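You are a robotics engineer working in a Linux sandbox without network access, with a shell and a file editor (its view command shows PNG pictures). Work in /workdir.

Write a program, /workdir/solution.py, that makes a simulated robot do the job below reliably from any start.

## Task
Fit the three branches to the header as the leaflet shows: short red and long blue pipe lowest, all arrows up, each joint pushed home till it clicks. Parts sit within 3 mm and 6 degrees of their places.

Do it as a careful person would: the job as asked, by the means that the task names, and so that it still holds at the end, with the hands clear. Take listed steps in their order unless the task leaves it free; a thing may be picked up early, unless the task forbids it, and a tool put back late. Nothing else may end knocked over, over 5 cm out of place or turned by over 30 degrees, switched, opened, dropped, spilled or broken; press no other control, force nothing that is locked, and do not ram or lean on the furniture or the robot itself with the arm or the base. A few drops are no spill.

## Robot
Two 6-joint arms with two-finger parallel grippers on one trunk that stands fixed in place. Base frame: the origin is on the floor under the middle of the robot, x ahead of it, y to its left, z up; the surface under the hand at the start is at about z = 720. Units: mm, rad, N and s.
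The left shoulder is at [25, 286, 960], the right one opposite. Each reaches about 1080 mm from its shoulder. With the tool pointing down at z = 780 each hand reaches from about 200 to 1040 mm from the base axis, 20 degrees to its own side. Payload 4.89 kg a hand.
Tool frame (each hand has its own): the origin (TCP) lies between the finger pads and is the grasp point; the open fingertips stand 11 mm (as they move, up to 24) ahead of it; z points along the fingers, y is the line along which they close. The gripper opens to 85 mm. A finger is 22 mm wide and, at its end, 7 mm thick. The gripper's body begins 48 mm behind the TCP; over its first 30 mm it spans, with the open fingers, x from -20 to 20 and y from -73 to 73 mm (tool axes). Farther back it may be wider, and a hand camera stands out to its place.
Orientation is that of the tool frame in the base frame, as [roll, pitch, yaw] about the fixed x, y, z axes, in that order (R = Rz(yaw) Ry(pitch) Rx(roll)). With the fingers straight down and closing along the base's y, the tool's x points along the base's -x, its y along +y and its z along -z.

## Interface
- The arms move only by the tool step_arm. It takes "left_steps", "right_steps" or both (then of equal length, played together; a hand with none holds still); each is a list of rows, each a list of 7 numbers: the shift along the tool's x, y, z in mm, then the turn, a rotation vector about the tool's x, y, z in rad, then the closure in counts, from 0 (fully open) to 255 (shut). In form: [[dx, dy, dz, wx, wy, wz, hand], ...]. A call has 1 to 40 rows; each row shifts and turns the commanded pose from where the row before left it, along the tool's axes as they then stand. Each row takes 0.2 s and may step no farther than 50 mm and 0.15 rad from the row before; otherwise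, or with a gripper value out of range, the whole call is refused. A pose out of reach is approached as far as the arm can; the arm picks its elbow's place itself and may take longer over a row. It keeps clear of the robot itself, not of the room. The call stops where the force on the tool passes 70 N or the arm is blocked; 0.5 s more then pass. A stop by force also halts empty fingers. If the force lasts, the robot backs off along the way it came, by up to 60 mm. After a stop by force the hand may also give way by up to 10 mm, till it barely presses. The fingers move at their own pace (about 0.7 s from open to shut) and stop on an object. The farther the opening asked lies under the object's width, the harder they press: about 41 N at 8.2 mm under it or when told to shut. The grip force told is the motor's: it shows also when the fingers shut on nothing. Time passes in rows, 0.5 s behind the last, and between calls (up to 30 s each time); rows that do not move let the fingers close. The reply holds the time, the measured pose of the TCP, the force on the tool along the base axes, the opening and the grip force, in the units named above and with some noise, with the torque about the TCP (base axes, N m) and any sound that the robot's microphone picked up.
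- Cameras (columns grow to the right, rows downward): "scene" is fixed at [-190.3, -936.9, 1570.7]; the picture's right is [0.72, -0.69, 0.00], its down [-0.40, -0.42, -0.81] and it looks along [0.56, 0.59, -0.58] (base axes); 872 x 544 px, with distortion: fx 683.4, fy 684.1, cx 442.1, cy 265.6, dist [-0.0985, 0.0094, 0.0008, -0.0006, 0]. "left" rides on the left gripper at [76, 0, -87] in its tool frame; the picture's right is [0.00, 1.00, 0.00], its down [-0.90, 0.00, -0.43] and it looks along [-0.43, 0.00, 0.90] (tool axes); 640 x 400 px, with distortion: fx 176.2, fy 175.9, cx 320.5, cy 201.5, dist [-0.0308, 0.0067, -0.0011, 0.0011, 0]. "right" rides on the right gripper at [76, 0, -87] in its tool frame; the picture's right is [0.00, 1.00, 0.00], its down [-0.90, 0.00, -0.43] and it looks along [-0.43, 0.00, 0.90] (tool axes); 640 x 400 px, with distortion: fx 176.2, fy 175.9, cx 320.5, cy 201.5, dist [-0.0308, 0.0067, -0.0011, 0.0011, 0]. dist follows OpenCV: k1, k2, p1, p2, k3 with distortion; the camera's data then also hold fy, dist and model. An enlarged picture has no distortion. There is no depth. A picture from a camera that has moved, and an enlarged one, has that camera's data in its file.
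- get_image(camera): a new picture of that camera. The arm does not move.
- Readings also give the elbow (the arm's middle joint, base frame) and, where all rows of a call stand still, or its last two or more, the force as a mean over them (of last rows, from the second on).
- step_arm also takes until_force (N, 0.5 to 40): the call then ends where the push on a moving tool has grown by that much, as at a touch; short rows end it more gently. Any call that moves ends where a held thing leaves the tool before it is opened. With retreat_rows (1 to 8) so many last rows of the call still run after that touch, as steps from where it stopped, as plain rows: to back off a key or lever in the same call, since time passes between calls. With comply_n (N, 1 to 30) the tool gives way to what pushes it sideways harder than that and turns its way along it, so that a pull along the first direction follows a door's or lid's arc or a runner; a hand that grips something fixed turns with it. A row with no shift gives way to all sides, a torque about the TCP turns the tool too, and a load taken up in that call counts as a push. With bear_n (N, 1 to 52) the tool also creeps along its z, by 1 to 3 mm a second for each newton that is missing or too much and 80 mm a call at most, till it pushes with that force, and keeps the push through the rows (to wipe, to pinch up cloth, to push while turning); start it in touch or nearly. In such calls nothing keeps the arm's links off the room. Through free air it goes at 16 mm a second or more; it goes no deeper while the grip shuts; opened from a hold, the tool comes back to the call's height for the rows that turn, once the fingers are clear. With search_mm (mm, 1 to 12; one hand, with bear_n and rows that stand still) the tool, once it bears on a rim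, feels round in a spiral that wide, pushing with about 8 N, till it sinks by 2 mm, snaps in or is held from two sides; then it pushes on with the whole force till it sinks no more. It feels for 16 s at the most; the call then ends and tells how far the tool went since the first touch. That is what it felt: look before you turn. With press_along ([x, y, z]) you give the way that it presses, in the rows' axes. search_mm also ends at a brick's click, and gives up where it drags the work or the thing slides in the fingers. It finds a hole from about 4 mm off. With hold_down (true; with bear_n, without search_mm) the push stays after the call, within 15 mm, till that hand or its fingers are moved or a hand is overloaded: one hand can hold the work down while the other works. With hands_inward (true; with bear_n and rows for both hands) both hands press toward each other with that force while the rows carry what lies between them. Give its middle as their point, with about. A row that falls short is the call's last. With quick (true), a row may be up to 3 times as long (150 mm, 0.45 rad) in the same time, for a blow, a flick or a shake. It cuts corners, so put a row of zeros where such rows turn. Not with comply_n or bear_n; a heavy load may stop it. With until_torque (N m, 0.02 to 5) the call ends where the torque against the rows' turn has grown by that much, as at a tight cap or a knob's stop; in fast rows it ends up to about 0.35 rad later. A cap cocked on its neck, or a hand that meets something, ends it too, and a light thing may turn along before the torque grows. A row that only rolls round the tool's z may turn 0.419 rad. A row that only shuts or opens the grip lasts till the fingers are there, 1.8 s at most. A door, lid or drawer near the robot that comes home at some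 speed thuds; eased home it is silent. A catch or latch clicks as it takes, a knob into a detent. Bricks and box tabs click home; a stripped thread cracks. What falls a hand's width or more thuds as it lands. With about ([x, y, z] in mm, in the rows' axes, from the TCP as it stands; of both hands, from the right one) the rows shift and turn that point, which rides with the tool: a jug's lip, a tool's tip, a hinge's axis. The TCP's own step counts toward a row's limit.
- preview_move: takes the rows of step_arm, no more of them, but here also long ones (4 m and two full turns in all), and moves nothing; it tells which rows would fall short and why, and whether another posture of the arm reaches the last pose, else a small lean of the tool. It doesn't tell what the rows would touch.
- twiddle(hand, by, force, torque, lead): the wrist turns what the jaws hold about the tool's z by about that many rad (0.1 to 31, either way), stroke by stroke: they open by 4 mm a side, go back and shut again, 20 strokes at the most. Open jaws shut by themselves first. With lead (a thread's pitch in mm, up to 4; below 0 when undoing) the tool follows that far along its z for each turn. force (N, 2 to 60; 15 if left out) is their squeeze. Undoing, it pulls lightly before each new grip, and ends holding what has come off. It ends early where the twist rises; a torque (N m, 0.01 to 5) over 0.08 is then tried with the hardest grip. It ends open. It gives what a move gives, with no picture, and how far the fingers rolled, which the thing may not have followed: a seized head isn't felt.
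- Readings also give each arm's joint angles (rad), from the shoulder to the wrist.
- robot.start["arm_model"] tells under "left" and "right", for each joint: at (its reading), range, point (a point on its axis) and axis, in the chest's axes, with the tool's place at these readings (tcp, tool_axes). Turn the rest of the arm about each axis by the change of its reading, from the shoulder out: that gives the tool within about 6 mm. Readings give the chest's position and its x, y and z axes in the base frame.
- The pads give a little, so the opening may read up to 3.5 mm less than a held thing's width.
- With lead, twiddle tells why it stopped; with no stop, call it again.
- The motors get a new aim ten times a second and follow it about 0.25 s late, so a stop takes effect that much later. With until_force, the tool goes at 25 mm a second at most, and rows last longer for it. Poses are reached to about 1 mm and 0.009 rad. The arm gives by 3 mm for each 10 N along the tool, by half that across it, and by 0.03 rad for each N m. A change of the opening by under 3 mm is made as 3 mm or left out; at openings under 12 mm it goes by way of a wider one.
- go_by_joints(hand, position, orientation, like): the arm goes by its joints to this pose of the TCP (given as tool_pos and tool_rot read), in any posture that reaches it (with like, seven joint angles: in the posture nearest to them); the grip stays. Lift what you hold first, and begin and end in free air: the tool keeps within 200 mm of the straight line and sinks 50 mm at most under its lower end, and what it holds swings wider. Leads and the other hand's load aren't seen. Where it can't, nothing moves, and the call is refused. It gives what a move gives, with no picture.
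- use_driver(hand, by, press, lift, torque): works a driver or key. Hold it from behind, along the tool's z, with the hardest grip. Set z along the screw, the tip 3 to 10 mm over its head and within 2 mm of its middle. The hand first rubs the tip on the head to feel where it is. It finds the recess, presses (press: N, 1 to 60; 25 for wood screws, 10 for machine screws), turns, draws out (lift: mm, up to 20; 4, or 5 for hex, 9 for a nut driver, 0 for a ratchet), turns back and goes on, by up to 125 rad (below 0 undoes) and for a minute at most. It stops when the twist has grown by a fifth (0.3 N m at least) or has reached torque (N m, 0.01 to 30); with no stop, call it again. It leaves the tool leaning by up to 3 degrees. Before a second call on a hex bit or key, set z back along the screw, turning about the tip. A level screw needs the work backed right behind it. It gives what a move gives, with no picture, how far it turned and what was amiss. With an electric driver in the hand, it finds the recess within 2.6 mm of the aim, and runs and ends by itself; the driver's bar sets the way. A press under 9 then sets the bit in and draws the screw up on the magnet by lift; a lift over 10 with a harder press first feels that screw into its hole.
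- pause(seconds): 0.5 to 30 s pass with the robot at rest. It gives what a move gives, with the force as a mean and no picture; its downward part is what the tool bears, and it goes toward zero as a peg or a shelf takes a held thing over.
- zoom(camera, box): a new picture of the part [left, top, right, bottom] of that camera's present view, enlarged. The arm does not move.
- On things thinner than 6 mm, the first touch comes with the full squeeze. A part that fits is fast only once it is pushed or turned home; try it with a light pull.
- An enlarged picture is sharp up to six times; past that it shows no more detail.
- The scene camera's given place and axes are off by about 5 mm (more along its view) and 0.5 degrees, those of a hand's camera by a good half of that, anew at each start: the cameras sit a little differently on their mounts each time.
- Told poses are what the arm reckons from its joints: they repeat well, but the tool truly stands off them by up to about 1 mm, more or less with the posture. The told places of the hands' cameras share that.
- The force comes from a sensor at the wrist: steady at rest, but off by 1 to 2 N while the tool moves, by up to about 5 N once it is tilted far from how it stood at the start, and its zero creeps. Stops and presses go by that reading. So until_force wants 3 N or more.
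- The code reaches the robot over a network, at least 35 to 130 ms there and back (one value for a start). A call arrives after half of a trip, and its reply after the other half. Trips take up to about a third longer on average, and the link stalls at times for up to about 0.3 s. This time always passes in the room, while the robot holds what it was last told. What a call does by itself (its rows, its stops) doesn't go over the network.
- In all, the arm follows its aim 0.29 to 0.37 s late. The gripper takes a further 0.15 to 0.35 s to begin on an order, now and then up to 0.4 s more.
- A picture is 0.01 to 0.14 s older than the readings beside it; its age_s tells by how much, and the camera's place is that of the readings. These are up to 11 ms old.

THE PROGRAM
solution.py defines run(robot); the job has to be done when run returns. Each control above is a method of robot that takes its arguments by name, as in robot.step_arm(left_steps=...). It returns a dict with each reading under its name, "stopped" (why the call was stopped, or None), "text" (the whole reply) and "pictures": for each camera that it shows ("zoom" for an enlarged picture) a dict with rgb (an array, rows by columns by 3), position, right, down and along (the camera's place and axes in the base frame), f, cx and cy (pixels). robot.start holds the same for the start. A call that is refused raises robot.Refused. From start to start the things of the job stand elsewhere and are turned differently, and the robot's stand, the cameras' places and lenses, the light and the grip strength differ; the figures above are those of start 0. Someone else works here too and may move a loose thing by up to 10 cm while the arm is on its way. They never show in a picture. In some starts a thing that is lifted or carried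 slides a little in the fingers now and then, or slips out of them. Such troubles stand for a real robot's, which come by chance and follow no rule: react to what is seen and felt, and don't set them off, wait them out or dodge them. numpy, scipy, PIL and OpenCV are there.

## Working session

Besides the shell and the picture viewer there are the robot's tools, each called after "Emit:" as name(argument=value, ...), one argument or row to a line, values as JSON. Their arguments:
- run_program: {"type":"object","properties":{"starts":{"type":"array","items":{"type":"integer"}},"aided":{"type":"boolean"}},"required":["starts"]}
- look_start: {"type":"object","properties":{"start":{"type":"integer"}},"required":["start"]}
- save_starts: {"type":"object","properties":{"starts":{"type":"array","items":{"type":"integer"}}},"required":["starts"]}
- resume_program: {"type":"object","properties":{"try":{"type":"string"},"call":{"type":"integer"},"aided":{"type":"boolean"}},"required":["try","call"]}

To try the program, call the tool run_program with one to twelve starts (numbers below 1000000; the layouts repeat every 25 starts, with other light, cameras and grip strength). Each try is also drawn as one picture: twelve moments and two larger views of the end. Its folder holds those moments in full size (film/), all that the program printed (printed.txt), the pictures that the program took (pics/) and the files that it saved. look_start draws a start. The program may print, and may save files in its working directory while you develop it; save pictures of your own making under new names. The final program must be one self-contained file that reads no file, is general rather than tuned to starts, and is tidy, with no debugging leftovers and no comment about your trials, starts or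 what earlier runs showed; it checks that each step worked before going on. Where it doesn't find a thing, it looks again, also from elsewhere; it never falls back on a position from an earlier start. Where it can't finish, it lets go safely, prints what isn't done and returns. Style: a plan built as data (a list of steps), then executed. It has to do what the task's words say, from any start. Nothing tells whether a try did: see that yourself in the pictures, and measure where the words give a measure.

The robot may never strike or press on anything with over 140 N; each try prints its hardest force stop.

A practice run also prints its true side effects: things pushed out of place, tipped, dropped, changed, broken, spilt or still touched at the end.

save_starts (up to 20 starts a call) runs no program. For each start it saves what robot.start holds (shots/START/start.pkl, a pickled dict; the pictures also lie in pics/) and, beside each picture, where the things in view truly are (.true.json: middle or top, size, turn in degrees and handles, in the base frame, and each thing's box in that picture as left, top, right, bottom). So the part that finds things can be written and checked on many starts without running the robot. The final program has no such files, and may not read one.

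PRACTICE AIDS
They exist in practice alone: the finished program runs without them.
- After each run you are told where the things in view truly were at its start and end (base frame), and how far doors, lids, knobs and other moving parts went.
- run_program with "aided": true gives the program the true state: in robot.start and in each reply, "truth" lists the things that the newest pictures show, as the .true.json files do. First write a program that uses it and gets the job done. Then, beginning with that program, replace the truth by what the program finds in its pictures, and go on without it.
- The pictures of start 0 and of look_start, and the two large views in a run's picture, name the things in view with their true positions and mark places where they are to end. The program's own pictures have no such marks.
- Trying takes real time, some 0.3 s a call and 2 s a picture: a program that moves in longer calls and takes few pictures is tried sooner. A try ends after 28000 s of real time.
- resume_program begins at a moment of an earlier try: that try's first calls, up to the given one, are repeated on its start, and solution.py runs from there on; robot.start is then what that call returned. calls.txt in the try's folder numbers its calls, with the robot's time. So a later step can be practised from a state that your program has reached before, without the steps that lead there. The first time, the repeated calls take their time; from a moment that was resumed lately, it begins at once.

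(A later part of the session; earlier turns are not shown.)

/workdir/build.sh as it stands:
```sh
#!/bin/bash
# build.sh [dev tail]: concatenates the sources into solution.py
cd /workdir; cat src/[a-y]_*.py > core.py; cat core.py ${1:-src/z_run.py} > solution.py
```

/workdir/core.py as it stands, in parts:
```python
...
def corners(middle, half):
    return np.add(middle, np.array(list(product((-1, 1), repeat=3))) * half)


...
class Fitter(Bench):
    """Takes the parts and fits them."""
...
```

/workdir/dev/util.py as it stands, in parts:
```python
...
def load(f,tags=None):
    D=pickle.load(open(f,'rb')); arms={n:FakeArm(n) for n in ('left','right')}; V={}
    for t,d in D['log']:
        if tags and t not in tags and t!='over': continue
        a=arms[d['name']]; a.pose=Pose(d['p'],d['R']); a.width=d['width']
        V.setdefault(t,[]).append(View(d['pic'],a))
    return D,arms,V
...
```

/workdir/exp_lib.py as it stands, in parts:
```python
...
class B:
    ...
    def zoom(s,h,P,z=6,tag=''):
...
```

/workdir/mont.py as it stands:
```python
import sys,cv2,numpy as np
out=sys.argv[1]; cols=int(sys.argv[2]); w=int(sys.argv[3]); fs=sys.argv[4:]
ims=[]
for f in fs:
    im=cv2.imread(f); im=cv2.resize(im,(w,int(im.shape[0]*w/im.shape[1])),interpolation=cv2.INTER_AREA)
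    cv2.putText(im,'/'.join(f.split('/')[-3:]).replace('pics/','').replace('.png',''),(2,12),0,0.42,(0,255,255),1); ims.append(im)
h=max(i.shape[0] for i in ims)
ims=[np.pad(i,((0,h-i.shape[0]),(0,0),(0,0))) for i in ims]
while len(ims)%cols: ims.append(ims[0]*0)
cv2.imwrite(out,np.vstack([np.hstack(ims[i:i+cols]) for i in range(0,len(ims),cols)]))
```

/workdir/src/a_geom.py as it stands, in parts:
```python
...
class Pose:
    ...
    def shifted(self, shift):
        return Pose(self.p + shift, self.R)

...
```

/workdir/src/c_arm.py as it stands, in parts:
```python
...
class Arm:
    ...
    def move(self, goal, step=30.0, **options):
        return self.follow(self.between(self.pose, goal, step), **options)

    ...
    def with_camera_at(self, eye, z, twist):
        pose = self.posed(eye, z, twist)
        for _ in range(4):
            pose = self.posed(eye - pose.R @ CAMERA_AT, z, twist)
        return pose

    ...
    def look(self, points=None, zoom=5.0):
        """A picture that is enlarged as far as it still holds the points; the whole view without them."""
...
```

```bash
        self.carry(goal.shifted((JOINT_DEPTH + 35) * UP))
        self.check_hold()
        hover = goal.shifted((JOINT_DEPTH + HOVER) * UP)
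        arm.move(hold.tool_for(hover), 8.0, until_force=8)
        back = -arm.pose.z
        watchers = self.watch(corners(hover.p - 12 * UP, (14, 14, part.length / 2 + 12)), np.arctan2(back[1], back[0]))
        for _ in range(3):
            seat = self.line_up(goal, watchers)
            proud = self.push_in(seat)
            if arm.clicked or proud < JOINT_DEPTH - 8:
                break
            arm.move(hold.tool_for(hover), 4.0)
        else:
            raise Trouble(f"the {part.name} does not go into its joint")
        self.let_go()
        self.fitted[part.name] = Sighting(part, goal, 1.0, 1.0)
        views = [a.look(goal(1.2 * part.points)) for a in [arm] + watchers]
        pose, scores = fit_pose(part, goal, views, (1.5, 1.5, 3, 0.02, 0.02, 0.03 if part.hexagon else 1e-4), self.blockers(part))
        note("  seated", pose.p - goal.p, np.degrees(Rotation.from_matrix(pose.R @ goal.R.T).as_rotvec()), scores, arm.clicked)

    def fit(self, part):
        """One go at a part: fits it, or moves it to where it can be taken well. Tells whether it is fitted."""
        self.locate(part)
        direct = self.plan_fitting(part, 6.0)
        moving = None
        if direct is None or direct.cost > REGRIP_COST + 0.5:
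            moving = self.plan_moving(part, direct.cost - REGRIP_COST if direct else 7.0)
        pick = moving or direct
        if pick is None:
            raise Trouble(f"no way to take the {part.name}")
        g = pick.grip
        note("  pick", "moving" if moving else "direct", pick.arm.name, type(g).__name__, pick.cost, "s", g.along, "th", np.degrees(g.slant), "reach", g.reach, g.mirrored, "open", pick.opening)
        self.take(pick)
        if moving:
            self.lay_down(pick.goal)
            return False
        self.fit_held(pick.goal)
        return True

    def recover(self):
        for arm in self.arms:
            if self.held and self.held.arm is arm:
                self.let_go()
            else:
                arm.open_to(60)
                arm.move(arm.pose.shifted(40 * UP), 10.0, until_force=15)


@dataclass
class Hold:
    """A part in a hand; offset is its pose in the tool's frame."""
    arm: Arm
    part: Part
    offset: Pose

    @property
    def pose(self):
        return self.arm.pose @ self.offset

    @pose.setter
    def pose(self, pose):
        self.offset = self.arm.pose.inv() @ pose

    def tool_for(self, pose):
        return pose @ self.offset.inv()
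E
cat > src/z_run.py <<'E'


PLAN = [BRANCHES[branch][layer] for layer in range(4) for branch in ("blue", "red", "white")]


def note(*items):
    print(*[np.round(v, 2) if isinstance(v, (float, np.ndarray, np.floating)) else v for v in items], flush=True)


def run(robot):
    np.set_printoptions(suppress=True, linewidth=200)
    fitter = Fitter(robot)
    fitter.find_header()
    fitter.survey(SURVEYS[0])
    for name in PLAN:
        fitter.tried = []
        for _ in range(5):
            note("==", name, max(a.reading["time_s"] for a in fitter.arms))
            try:
                if fitter.fit(PARTS[name]):
                    break
            except Trouble as trouble:
                note("TROUBLE", trouble)
                fitter.recover()
        else:
            print("not done:", name)
            return
    for arm in fitter.arms:
        fitter.park(arm)
E
python3 - <<'E'
s=open('/workdir/src/c_arm.py').read()
s=s.replace("""        self.closure = int(round(np.interp(width, (0, 22.8, 31.9, 60.0, 85.0), (255, 185, 160, 79, 0))))
        self.play([np.zeros(6)] * 2)
""","""        closure = int(round(np.interp(width, (0, 22.8, 31.9, 60.0, 85.0), (255, 185, 160, 79, 0))))
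        if closure != self.closure:
            self.closure = closure
            self.play([np.zeros(6)] * 2)

    def shut(self):
        self.open_to(0)

    def expect_hold(self):
        if self.width < 8:
            raise Trouble("the part slipped out of the fingers")
""")
open('/workdir/src/c_arm.py','w').write(s)
s=open('/workdir/src/b_kit.py').read()
s=s.replace('''def header_shape():
    shape = Shape()
    shape.solids += MAIN_PIPE
    for colour, y in BRANCH_Y.items():
        shape.add_barrel((0, y, RIM - JOINT_DEPTH), JOINT_DEPTH, (13.5, 13.5), "steel")
        shape.add_ring((0, y, RIM), 13.5)
        shape.add_ring((0, y, RIM - 0.4), 11.55)
        shape.add_ring((-24, y, STAND_TOP + 0.6), 8, colour)
    return shape


HEADER = header_shape()
''','''def with_socket(shape, rim):
    shape.add_barrel(rim - JOINT_DEPTH * UP, JOINT_DEPTH, (13.5, 13.5), "steel")
    shape.add_ring(rim, 13.5)
    shape.add_ring(rim - 0.4 * UP, 11.55)
    return shape


def header_shape():
    shape = Shape()
    shape.solids += MAIN_PIPE
    for colour, y in BRANCH_Y.items():
        with_socket(shape, np.array([0, y, RIM]))
        shape.add_ring((-24, y, STAND_TOP + 0.6), 8, colour)
    return shape


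HEADER, SOCKET = header_shape(), with_socket(Shape(), np.zeros(3))
''')
open('/workdir/src/b_kit.py','w').write(s)
E
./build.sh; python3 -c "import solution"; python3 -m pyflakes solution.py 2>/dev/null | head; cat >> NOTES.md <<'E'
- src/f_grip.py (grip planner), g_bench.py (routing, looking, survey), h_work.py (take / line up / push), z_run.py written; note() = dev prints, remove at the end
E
```

```text
(no output)
```

Emit:
run_program(
  starts=[29],
)

```text
start 29: the program ran to its end; ended at 876 s after 453 calls; force stops 0; side effects: none; picture: runs/012_start29/film.png
truly, at the start (base frame, mm): short red pipe middle [474.0, 157.0, 743.0], turned -120.0 degrees; check valve middle [440.0, 18.0, 734.0], turned 168.0 degrees; long red pipe middle [481.0, 271.0, 743.0], turned 31.0 degrees; red stop end middle [514.0, -393.0, 734.0], turned 175.0 degrees; long blue pipe middle [720.0, 337.0, 743.0], turned 139.0 degrees; ball valve middle [722.0, -323.0, 746.0], turned -47.0 degrees; short blue pipe middle [715.0, 264.0, 743.0], turned -29.0 degrees; blue stop end middle [475.0, -332.0, 746.0], turned -94.0 degrees; thick grey pipe middle [481.0, 85.0, 743.0], turned 36.0 degrees; pipe reducer middle [591.0, -360.0, 739.0], turned -33.0 degrees; thin grey pipe middle [598.0, 340.0, 780.0], turned -90.0 degrees; white stop end middle [494.0, -122.0, 742.0], turned -14.0 degrees; header kit board middle [598.0, 20.0, 737.0], turned -90.0 degrees; header stand middle [588.0, 20.0, 768.0], turned -90.0 degrees; leaflet middle [854.0, -28.0, 853.0], turned -89.0 degrees; air vent middle [560.0, 524.0, 762.0], turned -90.0 degrees
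truly, at the end (base frame, mm): short red pipe middle [588.0, 115.0, 815.0], turned 168.0 degrees; check valve middle [588.0, 115.0, 860.0], turned 90.0 degrees; long red pipe middle [588.0, 115.0, 917.0], turned 157.0 degrees; red stop end middle [588.0, 115.0, 957.0], turned 178.0 degrees; long blue pipe middle [588.0, 20.0, 826.0], turned 156.0 degrees; ball valve middle [581.0, 20.0, 885.0], turned -91.0 degrees; short blue pipe middle [588.0, 20.0, 934.0], turned 114.0 degrees; blue stop end middle [588.0, 20.0, 963.0], turned -133.0 degrees; thick grey pipe middle [588.0, -75.0, 815.0], turned -156.0 degrees; pipe reducer middle [588.0, -75.0, 855.0], turned -130.0 degrees; thin grey pipe middle [588.0, -75.0, 906.0], turned 15.0 degrees; white stop end middle [588.0, -75.0, 946.0], turned -155.0 degrees; blue thermometer middle [498.0, 524.0, 743.0], turned -90.0 degrees; red thermometer middle [498.0, 596.0, 743.0], turned -90.0 degrees; air vent middle [560.0, 524.0, 762.0], turned -90.0 degrees; air vent middle [560.0, 596.0, 762.0], turned -90.0 degrees
d 693.9
  inspect blue stop end [-113.45 -352.63   26.22] [ 1.   -0.06  0.  ] 0.76 0.61
  pick direct right Grip 0.42 s 0.0 th 62.0 reach 6 False open 43
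  last look [-0.56  0.08 -0.18] [0.75]
  down [ 0.06 -0.22  0.48] None [ 0.6  1.  -0.5]
  shut 26.4 27.0 [ 0.6  0.8 -0.2] 33.9
  in hand [-0.1   0.44  0.34] 0.37 [0.78]
  in hand [-1.06  0.31 -0.62] 1.48 [0.82]
  line up [ 0.37 -0.71 -1.61] 1.37 [0.87 0.8 ] base [-0.41  0.47  1.49] [0.83 0.57]
  lower 20.12 8 [ 0.05 -0.52  8.64] [-3.5  1.4 -2.3] None False
  lower 22.64 24 [-0.45 -0.35  0.44] [-3.   1.4 -0.7] stopped in row 8 (right hand): the force on the tool changed by as much as was asked; the commanded pose now lies on the row's line, as far along as the tool got True
  seated [-0.21  0.23  1.47] [ 0.02 -0.32  0.  ] [0.89 0.86] True
== red stop end 744.7
  inspect red stop end [ -74.13 -413.03   14.39] [0.1  1.   0.02] 0.75 0.64
  pick direct right Grip 0.69 s 0.0 th 62.0 reach 6 False open 43
  last look [-0.64  0.79 -0.25] [0.73]
  down [ 0.9  -0.33  0.6 ] None [-0.8 -0.1  0.9]
  shut 26.8 27.0 [-0.7 -0.1  1.1] 34.0
  in hand [0.11 0.43 0.34] 0.32 [0.74]
  in hand [ 0.26 -0.07 -0.8 ] 0.96 [0.74]
  line up [ 0.62  0.22 -1.56] 1.8 [0.81 0.67] base [-0.02  0.08  1.48] [0.91 0.88]
  line up [-0.06  0.04 -0.16] 0.39 [0.76 0.69] base [ 0.02 -0.07  1.5 ] [0.96 0.87]
  lower 19.84 8 [0.09 0.32 7.84] [-3.4  0.8 -1. ] None False
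  lower 21.84 24 [0.08 0.31 0.13] [-3.7 -0.1  0.6] stopped in row 8 (right hand): the force on the tool changed by as much as was asked; the commanded pose now lies on the row's line, as far along as the tool got True
  seated [-0.04 -0.02  1.48] [-0.42 -0.25 -0.  ] [0.83 0.84] True
== white stop end 805.7
  inspect white stop end [ -94.19 -142.25   22.51] [-0.25 -0.97  0.01] 0.82 0.22
  pick direct right Grip 0.67 s 0.0 th 69.0 reach 6 False open 36
  last look [-0.16  0.01 -0.06] [0.74]
  down [-0.12  0.74 -0.49] None [-0.7  0.8 -1.2]
  shut 19.6 20.0 [-0.7  0.6 -1.2] 33.4
  in hand [-0.14  0.71  0.02] 0.52 [0.7]
  in hand [-0.39  1.2  -0.2 ] 0.51 [0.76]
  line up [ 0.28  0.81 -1.23] 0.36 [0.76 0.79] base [-0.06  0.39  1.31] [0.95 0.81]
  lower 19.82 8 [-0.26 -0.07  8.92] [-3.7  1.7 -2.3] None False
  lower 22.92 24 [-0.78 -0.4   0.01] [-2.9  1.5 -0.8] stopped in row 8 (right hand): the force on the tool changed by as much as was asked; the commanded pose now lies on the row's line, as far along as the tool got True
  seated [-0.13  0.36  1.87] [-0.4  -0.88  0.  ] [0.81 0.79] True
```

```bash
cd /workdir; cp solution.py v/sol_first_ok.py; sed 's/stopped in row.*tool got/STOP/' runs/012_start29/printed.txt | head -130
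```

```text
calibration [587.9   20.85 720.13] [0.76 0.85 0.79 0.81 0.79 0.75 0.76 0.79 0.85 0.81 0.74 0.73] [-0.01 -0.13 -4.76 -0.    0.01 -0.  ] [-0.12  2.01  3.67  0.    0.01 -0.  ]
  found short red pipe [-113.57  136.79   22.93] [-0.89  0.46  0.01] 0.95 0.27
  found long red pipe [-106.54  250.77   22.69] [-0.5   0.87  0.01] 0.96 0.29
  found short blue pipe [127.11 244.17  23.01] [-0.49 -0.87 -0.01] 0.79 0.32
  found long blue pipe [132.17 317.03  23.69] [-0.64 -0.77  0.  ] 0.91 0.31
  found thick grey pipe [-107.09   64.42   22.68] [ 0.56 -0.83  0.02] 0.68 0.3
  found thin grey pipe [ 10.26 320.16  60.54] [-0.01  0.    1.  ] 0.73 0.15
  found check valve [-148.83   -1.81   13.53] [-0.21 -0.98  0.01] 0.59 0.55
  found ball valve [ 134.59 -337.42   26.11] [-1.    0.08 -0.02] 0.78 0.62
  found reducer [   2.81 -380.56   19.92] [-0.28  0.94  0.21] 0.73 0.26
  found red stop end [ -74.72 -412.91   14.23] [0.11 0.99 0.01] 0.75 0.58
  found blue stop end [-112.7  -353.16   26.41] [ 1.   -0.04  0.08] 0.89 0.79
  found white stop end [ -94.94 -142.5    21.64] [-0.25 -0.97  0.05] 0.79 0.17
== long blue pipe 112.1
  inspect long blue pipe [131.93 316.86  23.49] [-0.64 -0.77  0.  ] 0.98 0.47
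  pick direct left Grip 0.69 s -4.56 th 62.0 reach 6 False open 38
  last look [-0.44 -0.03  1.34] [1.04]
  down [ 0.65 -0.93 -0.22] None [-0.7  0.7  1.3]
  shut 21.6 22.0 [-1.   0.5  1.5] 34.0
  in hand [-0.17 -1.13  0.3 ] 0.2 [0.98]
  in hand [-0.74  0.4  -0.18] 0.41 [0.99]
  line up [-2.    1.66  0.27] 0.42 [0.87 0.8 ] base [0.14 0.07 0.1 ] [0.78 0.76]
  line up [-0.06  0.52 -0.83] 0.11 [0.82 0.8 ] base [ 0.1  -0.03  0.17] [0.8  0.75]
  lower 20.01 8 [ 0.74 -0.09  8.11] [0.3 0.4 0.5] None False
  lower 22.11 24 [ 0.08 -0.02  0.42] [ 0.7 -0.4  0.4] STOP True
  seated [ 0.11 -0.01  0.4 ] [-0.    0.11  0.  ] [1.04 0.84] True
== short red pipe 180.0
  inspect short red pipe [-113.67  137.1    23.92] [-0.89  0.46 -0.  ] 1.0 0.41
  pick direct right Grip 0.94 s 2.31 th 62.0 reach 6 False open 38
  last look [-1.43  0.67  1.49] [1.01]
  down [ 0.55  0.04 -0.38] None [-2.   0.2  0.4]
  shut 21.6 22.0 [-2.2  0.3  0.7] 33.8
  in hand [0.33 0.12 0.23] 0.96 [1.07]
  in hand [-0.19  0.59  0.13] 0.18 [1.]
  line up [-1.24 -0.29 -0.75] 0.63 [0.91 0.75] base [ 0.18 -0.06  0.44] [0.75 0.68]
  line up [-0.33  0.18 -1.19] 0.24 [0.89 0.77] base [ 0.3  -0.3   0.45] [0.76 0.7 ]
  lower 20.71 8 [ 0.26 -0.02  8.51] [-4.   0.6 -1. ] None False
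  lower 22.51 24 [ 0.05 -0.05  0.13] [-5.9  1.8  0.1] STOP True
  seated [0.05 0.07 0.74] [0.32 0.01 0.  ] [1.01 0.79] True
== thick grey pipe 242.3
  inspect thick grey pipe [-106.89   65.08   23.05] [ 0.57 -0.82  0.01] 0.8 0.41
  pick direct right Grip 0.68 s 2.31 th 62.0 reach 6 False open 38
  last look [-0.95 -0.38  0.44] [0.82]
  down [-0.42  0.33 -0.71] None [ 0.1  0.9 -1.1]
  shut 21.6 22.0 [ 0.2  1.  -1.5] 33.7
  in hand [-0.18  0.41 -0.02] 1.65 [0.76]
  in hand [-1.02  0.89  0.49] 0.41 [0.87]
  line up [-0.13 -0.69 -0.24] 0.34 [0.77 0.76] base [-0.    0.09  0.78] [0.7  0.72]
  lower 19.93 8 [-0.17 -0.05  8.33] [-3.   1.5 -1.8] None False
  lower 22.33 24 [ 0.07 -0.22  0.31] [-2.5  1.8 -1.4] STOP True
  seated [-0.04  0.15  0.74] [0.24 0.41 0.  ] [0.9  0.71] True
== ball valve 306.4
  inspect ball valve [ 135.03 -337.6    27.03] [-1.    0.08  0.  ] 0.74 0.61
  pick direct right Grip 2.65 s -34.0 th 55.0 reach 6 True open 43
  last look [-0.3   0.39  2.09] [0.69]
  down [ 0.13  0.13 -0.05] None [-2.   0.7  0. ]
  shut 26.8 27.0 [-2.3 -0.2  0.3] 34.1
  in hand [ 0.14  0.41 -0.94] 0.5 [0.71]
  in hand [ 0.6  -1.17  0.69] 0.05 [0.76]
  line up [ 0.03 -0.26  2.15] 0.69 [0.57 0.71] base [ 0.13 -0.11  0.11] [0.4  0.76]
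  lower 20.11 8 [-0.35 -0.25  8.51] [ 1.7  0.9 -2.8] None False
  lower 22.51 24 [-0.3  -0.79 -7.02] [ 1.   3.  15.9] None True
  seated [ 0.17 -0.17  1.  ] [-0.22 -0.1  -0.58] [0.69 0.7 ] True
== check valve 364.6
  inspect check valve [-147.89   -1.13   14.28] [-0.2  -0.98  0.  ] 0.86 0.63
  pick direct left Grip 1.39 s 26.57 th 62.0 reach 6 False open 37
  last look [-0.64 -0.05  0.75] [0.81]
  down [-0.09 -0.5  -0.31] None [-0.7 -0.4  2.1]
  shut 26.8 27.0 [-0.4 -0.3  2.3] 33.2
  in hand [ 0.5  -0.24 -0.88] 0.88 [0.9]
  in hand [-1.36 -0.47  0.16] 0.37 [0.85]
  line up [-0.38 -0.13  0.79] 0.55 [0.82 0.71] base [-0.28 -0.08 -0.25] [0.92 0.63]
  lower 19.96 8 [0.06 0.3  8.26] [ 0.3 -1.  -0.2] None False
  lower 22.26 24 [-0.23 -0.35 -1.68] [-0.2 -2.1  2. ] STOP True
  seated [-0.14 -0.05  0.53] [0.28 0.02 0.11] [0.79 0.68] True
== reducer 424.6
  inspect reducer [   3.15 -380.66   19.79] [-0.27  0.93  0.23] 0.69 0.31
  pick direct right Grip 0.45 s 11.59 th 62.0 reach 6 False open 36
  last look [-0.92  0.22  0.19] [0.67]
  down [-0.73 -0.23 -0.25] None [-0.9  0.3  0.7]
  shut 21.2 20.0 [-0.7 -0.1  0.3] 33.6
  in hand [0.04 0.49 0.45] 0.33 [0.82]
  in hand [0.22 0.35 0.47] 1.16 [0.88]
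  line up [ 0.12 -0.84 -1.4 ] 0.85 [0.87 0.72] base [0.08 0.17 1.11] [0.76 0.76]
  lower 20.95 8 [-0.58 -0.35  8.7 ] [-4.2 -2.2 -0.2] None False
  lower 22.7 24 [-0.77 -0.48  3.12] [-3.8 -1.5 -2.1] STOP True
  seated [0.22 0.13 1.02] [-0.2  -0.12  0.  ] [0.79 0.7 ] True
== short blue pipe 486.8
  inspect short blue pipe [126.76 244.04  22.91] [-0.49 -0.87  0.  ] 0.91 0.46
  pick direct left Grip 2.59 s 2.31 th 62.0 reach 2 False open 28
  last look [-0.12  0.08  0.63] [0.9]
  down [ 0.04 -0.4  -0.35] None [-1.   0.   1.4]
  shut 21.6 22.0 [-0.9 -0.1  1.3] 33.9
  in hand [ 0.53 -0.87 -0.55] 0.29 [1.]
  in hand [-1.16  0.63  0.09] 0.32 [0.99]
  line up [-0.82  0.23 -0.  ] 0.53 [0.9  0.77] base [-0.25  0.05  0.73] [0.71 0.68]
  lower 19.9 8 [-0.05 -0.08  8.1 ] [ 0.6 -0.1  0.8] None False
  lower 22.1 24 [ 0.36 -0.2   0.19] [ 1.7 -0.9  1.2] STOP True
  seated [-0.07  0.05  0.96] [-0.21  0.36  0.  ] [0.87 0.82] True
== long red pipe 546.6
  inspect long red pipe [-106.93  250.93   23.  ] [-0.5   0.87 -0.01] 1.06 0.44
  pick direct left Grip 1.95 s 9.11 th 75.0 reach 6 False open 38
  last look [-0.02  0.13  0.24] [1.1]
  down [-0.01 -0.05  0.17] None [-0.8  0.5  1. ]
  shut 21.6 22.0 [-0.8  0.2  0.9] 33.8
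  in hand [ 0.13 -0.15  0.27] 0.13 [1.07]
  in hand [-0.3   0.28  0.38] 0.29 [1.08]
  line up [-0.83  0.25 -0.45] 0.16 [0.91 0.82] base [0.1  0.12 0.54] [0.58 0.75]
  lower 19.6 8 [-0.15  0.16  8.  ] [-0.2 -0.2  0.7] None False
  lower 22.0 24 [ 0.   -0.1   0.41] [ 1.9 -2.   1.2] STOP True
  seated [ 0.12 -0.03  1.01] [-0.09  0.1   0.  ] [1.07 0.79] True
== thin grey pipe 611.6
  inspect thin grey pipe [  9.73 319.97  60.76] [-0.  0.  1.] 0.75 0.37
  pick direct left Grip 0.54 s 4.56 th 62.0 reach 6 False open 31
  last look [0.19 0.39 1.01] [0.82]
  down [ 0.15  0.12 -0.49] None [ 0.8 -0.9  0.1]
  shut 14.8 15.0 [ 0.8 -0.8 -0.2] 33.7
  in hand [-0.31 -0.31 -0.59] 1.31 [0.85]
  in hand [0.08 0.75 0.99] 0.07 [0.88]
  line up [-2.56 -0.35  0.62] 1.39 [0.89 0.77] base [0.09 0.1  0.61] [0.78 0.71]
  line up [-0.04  0.3  -0.47] 0.14 [0.87 0.75] base [0.12 0.09 0.7 ] [0.81 0.67]
  lower 19.75 8 [-0.49 -0.    8.65] [-0.6  0.4  1.2] None False
  lower 22.65 24 [-0.55 -0.12  1.  ] [0.  0.1 3.3] STOP True
  seated [0.11 0.15 0.96] [-0.07 -0.02  0.  ] [0.87 0.76] True
== blue stop end 693.9
  inspect blue stop end [-113.45 -352.63   26.22] [ 1.   -0.06  0.  ] 0.76 0.61
  pick direct right Grip 0.42 s 0.0 th 62.0 reach 6 False open 43
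  last look [-0.56  0.08 -0.18] [0.75]
  down [ 0.06 -0.22  0.48] None [ 0.6  1.  -0.5]
  shut 26.4 27.0 [ 0.6  0.8 -0.2] 33.9
```

View /workdir/runs/012_start29/film.png

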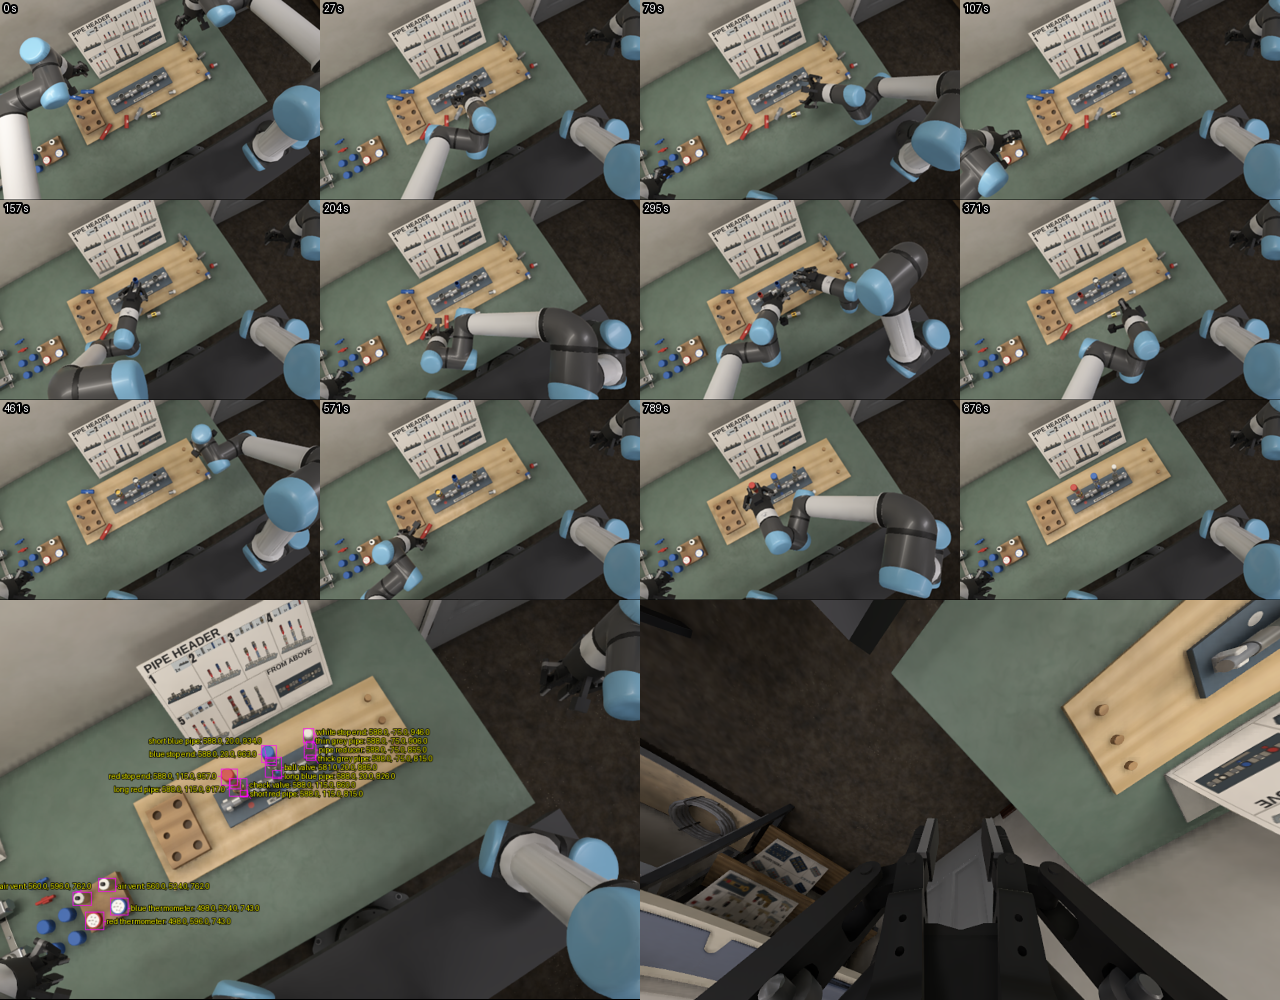

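```bash
cd /workdir; ls runs/012_start29/pics/*.png | wc -l; ls runs/012_start29/pics/*.png | tail -3; python3 - <<'E'
import glob,cv2,json,numpy as np
fs=sorted(glob.glob('runs/012_start29/pics/*zoom.png'))
print(len(fs))
sel=[f for f in fs if 190<int(f.split('/')[-1][:3])<240]
print([f[-12:-9] for f in sel])
E
grep -n "" runs/012_start29/calls.txt | sed -n '168,200p' | cut -c1-110; ls pics | head -30
```

```text
141
runs/012_start29/pics/490_zoom.png
runs/012_start29/pics/497_zoom.png
runs/012_start29/pics/498_zoom.png
138
['196', '198', '202', '203', '212', '213', '217', '219', '222', '233', '236', '239']
168:168 342.6 s zoom
169:169 344.6 s step_arm
170:170 350.4 s step_arm
171:171 350.4 s zoom
172:172 350.5 s zoom
173:173 351.6 s step_arm
174:174 352.5 s step_arm
175:175 353.4 s step_arm
176:176 354.3 s step_arm
177:177 356.4 s step_arm
178:178 358.7 s step_arm
179:179 361.5 s step_arm
180:180 364.6 s step_arm
181:181 364.6 s zoom
182:182 364.7 s zoom
183:183 370.8 s step_arm
184:184 373.8 s step_arm
185:185 373.8 s zoom
186:186 375.6 s step_arm
187:187 375.7 s zoom
188:188 378.1 s step_arm
189:189 380.2 s step_arm
190:190 380.2 s zoom
191:191 381.8 s step_arm
192:192 384.0 s step_arm
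193:193 384.9 s step_arm
194:194 385.8 s step_arm
195:195 386.7 s step_arm
196:196 387.6 s step_arm
197:197 389.5 s step_arm
198:198 391.0 s step_arm
199:199 393.1 s step_arm
200:200 393.1 s zoom
```

```bash
cd /workdir; cat > dev/tail_look.py <<'E'


def note(*items):
    pass


def run(robot):
    f = Fitter(robot)
    left, right = f.arms
    for y in (115, 20, -75):
        pass
    a = left
    for eye in ((330, 120, 930), (330, 20, 900)):
        pose = a.with_camera_at(np.array(eye, float), (1, 0, -0.35), 3.14159 * 0 + 0.0)
        a.move(Pose((pose.p[0] - 60, pose.p[1], 1050), pose.R)); a.move(pose)
        a.look(corners((588, 20, 880), (10, 120, 110)))
    a.move(a.pose.shifted((-40, 0, 150)))
    a.move(a.with_camera_at(np.array((640., -28, 1150)), (0.6, 0, -0.8), 0.0))
    for y in (60, -110):
        for z in (790, 900):
            a.look(corners((770 + (z - 720) * 0.73, -28 + y + 25, z), (10, 85, 45)), 6)
E
./build.sh dev/tail_look.py
```

```text
(no output)
```

Emit:
resume_program(
  try="012_start29",
  call=453,
)

```text
start 29: the program crashed; ended at 876 s after 0 calls; force stops 0; side effects: none; picture: runs/013_start29/film.png
truly, at the start (base frame, mm): short red pipe middle [474.0, 157.0, 743.0], turned -120.0 degrees; check valve middle [440.0, 18.0, 734.0], turned 168.0 degrees; long red pipe middle [481.0, 271.0, 743.0], turned 31.0 degrees; red stop end middle [514.0, -393.0, 734.0], turned 175.0 degrees; long blue pipe middle [720.0, 337.0, 743.0], turned 139.0 degrees; ball valve middle [722.0, -323.0, 746.0], turned -47.0 degrees; short blue pipe middle [715.0, 264.0, 743.0], turned -29.0 degrees; blue stop end middle [475.0, -332.0, 746.0], turned -94.0 degrees; thick grey pipe middle [481.0, 85.0, 743.0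], turned 36.0 degrees; pipe reducer middle [591.0, -360.0, 739.0], turned -33.0 degrees; thin grey pipe middle [598.0, 340.0, 780.0], turned -90.0 degrees; white stop end middle [494.0, -122.0, 742.0], turned -14.0 degrees; header kit board middle [598.0, 20.0, 737.0], turned -90.0 degrees; header stand middle [588.0, 20.0, 768.0], turned -90.0 degrees; leaflet middle [854.0, -28.0, 853.0], turned -89.0 degrees; air vent middle [560.0, 524.0, 762.0], turned -90.0 degrees
truly, at the end (base frame, mm): short red pipe middle [588.0, 115.0, 815.0], turned 168.0 degrees; check valve middle [588.0, 115.0, 860.0], turned 90.0 degrees; long red pipe middle [588.0, 115.0, 917.0], turned 157.0 degrees; red stop end middle [588.0, 115.0, 957.0], turned 178.0 degrees; long blue pipe middle [588.0, 20.0, 826.0], turned 156.0 degrees; ball valve middle [581.0, 20.0, 885.0], turned -91.0 degrees; short blue pipe middle [588.0, 20.0, 934.0], turned 114.0 degrees; blue stop end middle [588.0, 20.0, 963.0], turned -133.0 degrees; thick grey pipe middle [588.0, -75.0, 815.0], turned -156.0 degrees; pipe reducer middle [588.0, -75.0, 855.0], turned -130.0 degrees; thin grey pipe middle [588.0, -75.0, 906.0], turned 15.0 degrees; white stop end middle [588.0, -75.0, 946.0], turned -155.0 degrees; blue thermometer middle [498.0, 524.0, 743.0], turned -90.0 degrees; red thermometer middle [498.0, 596.0, 743.0], turned -90.0 degrees; air vent middle [560.0, 524.0, 762.0], turned -90.0 degrees; air vent middle [560.0, 596.0, 762.0], turned -90.0 degrees
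Traceback (most recent call last):
  File "solution.py", line 1697, in run
    f = Fitter(robot)
  File "solution.py", line 1463, in __init__
    super().__init__(robot)
    ~~~~~~~~~~~~~~~~^^^^^^^
  File "solution.py", line 1254, in __init__
    self.arms = left, right = [Arm(robot, "left"), Arm(robot, "right")]
                               ~~~^^^^^^^^^^^^^^^
  File "solution.py", line 402, in __init__
    self.lens = start["pictures"][name]
                ~~~~~~~~~~~~~~~~~^^^^^^
KeyError: 'left'
```

```bash
cd /workdir; wc -l src/*; cat > dev/shim.py <<'E'


def shim(robot):
    import pickle
    if "arm_model" not in robot.start or "left" not in robot.start.get("pictures", {}):
        s = pickle.load(open("/workdir/shots/4/start.pkl", "rb"))
        robot.start.setdefault("arm_model", s["arm_model"])
        robot.start["pictures"] = s["pictures"]
E
sed -i 's/    f = Fitter(robot)/    shim(robot); f = Fitter(robot)/' dev/tail_look.py; cat dev/shim.py dev/tail_look.py > v/tail.py; ./build.sh v/tail.py
```

```text
  128 src/a_geom.py
  219 src/b_kit.py
  207 src/c_arm.py
  194 src/d_vision.py
  263 src/e_find.py
  219 src/f_grip.py
  221 src/g_bench.py
  238 src/h_work.py
   29 src/z_run.py
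 1718 total
```

Emit:
resume_program(
  try="012_start29",
  call=453,
)

```text
start 29: the program ran to its end; ended at 891 s after 12 calls; force stops 0; side effects: none; picture: runs/014_start29/film.png
truly, at the start (base frame, mm): short red pipe middle [474.0, 157.0, 743.0], turned -120.0 degrees; check valve middle [440.0, 18.0, 734.0], turned 168.0 degrees; long red pipe middle [481.0, 271.0, 743.0], turned 31.0 degrees; red stop end middle [514.0, -393.0, 734.0], turned 175.0 degrees; long blue pipe middle [720.0, 337.0, 743.0], turned 139.0 degrees; ball valve middle [722.0, -323.0, 746.0], turned -47.0 degrees; short blue pipe middle [715.0, 264.0, 743.0], turned -29.0 degrees; blue stop end middle [475.0, -332.0, 746.0], turned -94.0 degrees; thick grey pipe middle [481.0, 85.0, 743.0], turned 36.0 degrees; pipe reducer middle [591.0, -360.0, 739.0], turned -33.0 degrees; thin grey pipe middle [598.0, 340.0, 780.0], turned -90.0 degrees; white stop end middle [494.0, -122.0, 742.0], turned -14.0 degrees; header kit board middle [598.0, 20.0, 737.0], turned -90.0 degrees; header stand middle [588.0, 20.0, 768.0], turned -90.0 degrees; leaflet middle [854.0, -28.0, 853.0], turned -89.0 degrees; air vent middle [560.0, 524.0, 762.0], turned -90.0 degrees
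truly, at the end (base frame, mm): short red pipe middle [588.0, 115.0, 815.0], turned 168.0 degrees; check valve middle [588.0, 115.0, 860.0], turned 90.0 degrees; long red pipe middle [588.0, 115.0, 917.0], turned 157.0 degrees; red stop end middle [588.0, 115.0, 957.0], turned 178.0 degrees; long blue pipe middle [588.0, 20.0, 826.0], turned 156.0 degrees; ball valve middle [581.0, 20.0, 885.0], turned -91.0 degrees; short blue pipe middle [588.0, 20.0, 934.0], turned 114.0 degrees; blue stop end middle [588.0, 20.0, 963.0], turned -133.0 degrees; thick grey pipe middle [588.0, -75.0, 815.0], turned -156.0 degrees; pipe reducer middle [588.0, -75.0, 855.0], turned -130.0 degrees; thin grey pipe middle [588.0, -75.0, 906.0], turned 15.0 degrees; leaflet middle [854.0, -28.0, 853.0], turned -89.0 degrees; header stand middle [588.0, 20.0, 768.0], turned -90.0 degrees; header kit board middle [598.0, 20.0, 737.0], turned -90.0 degrees
```

```bash
cd /workdir; ./build.sh; python3 mont.py v/a.png 2 800 $(ls runs/014_start29/pics/*zoom.png)
```

```text
(no output)
```

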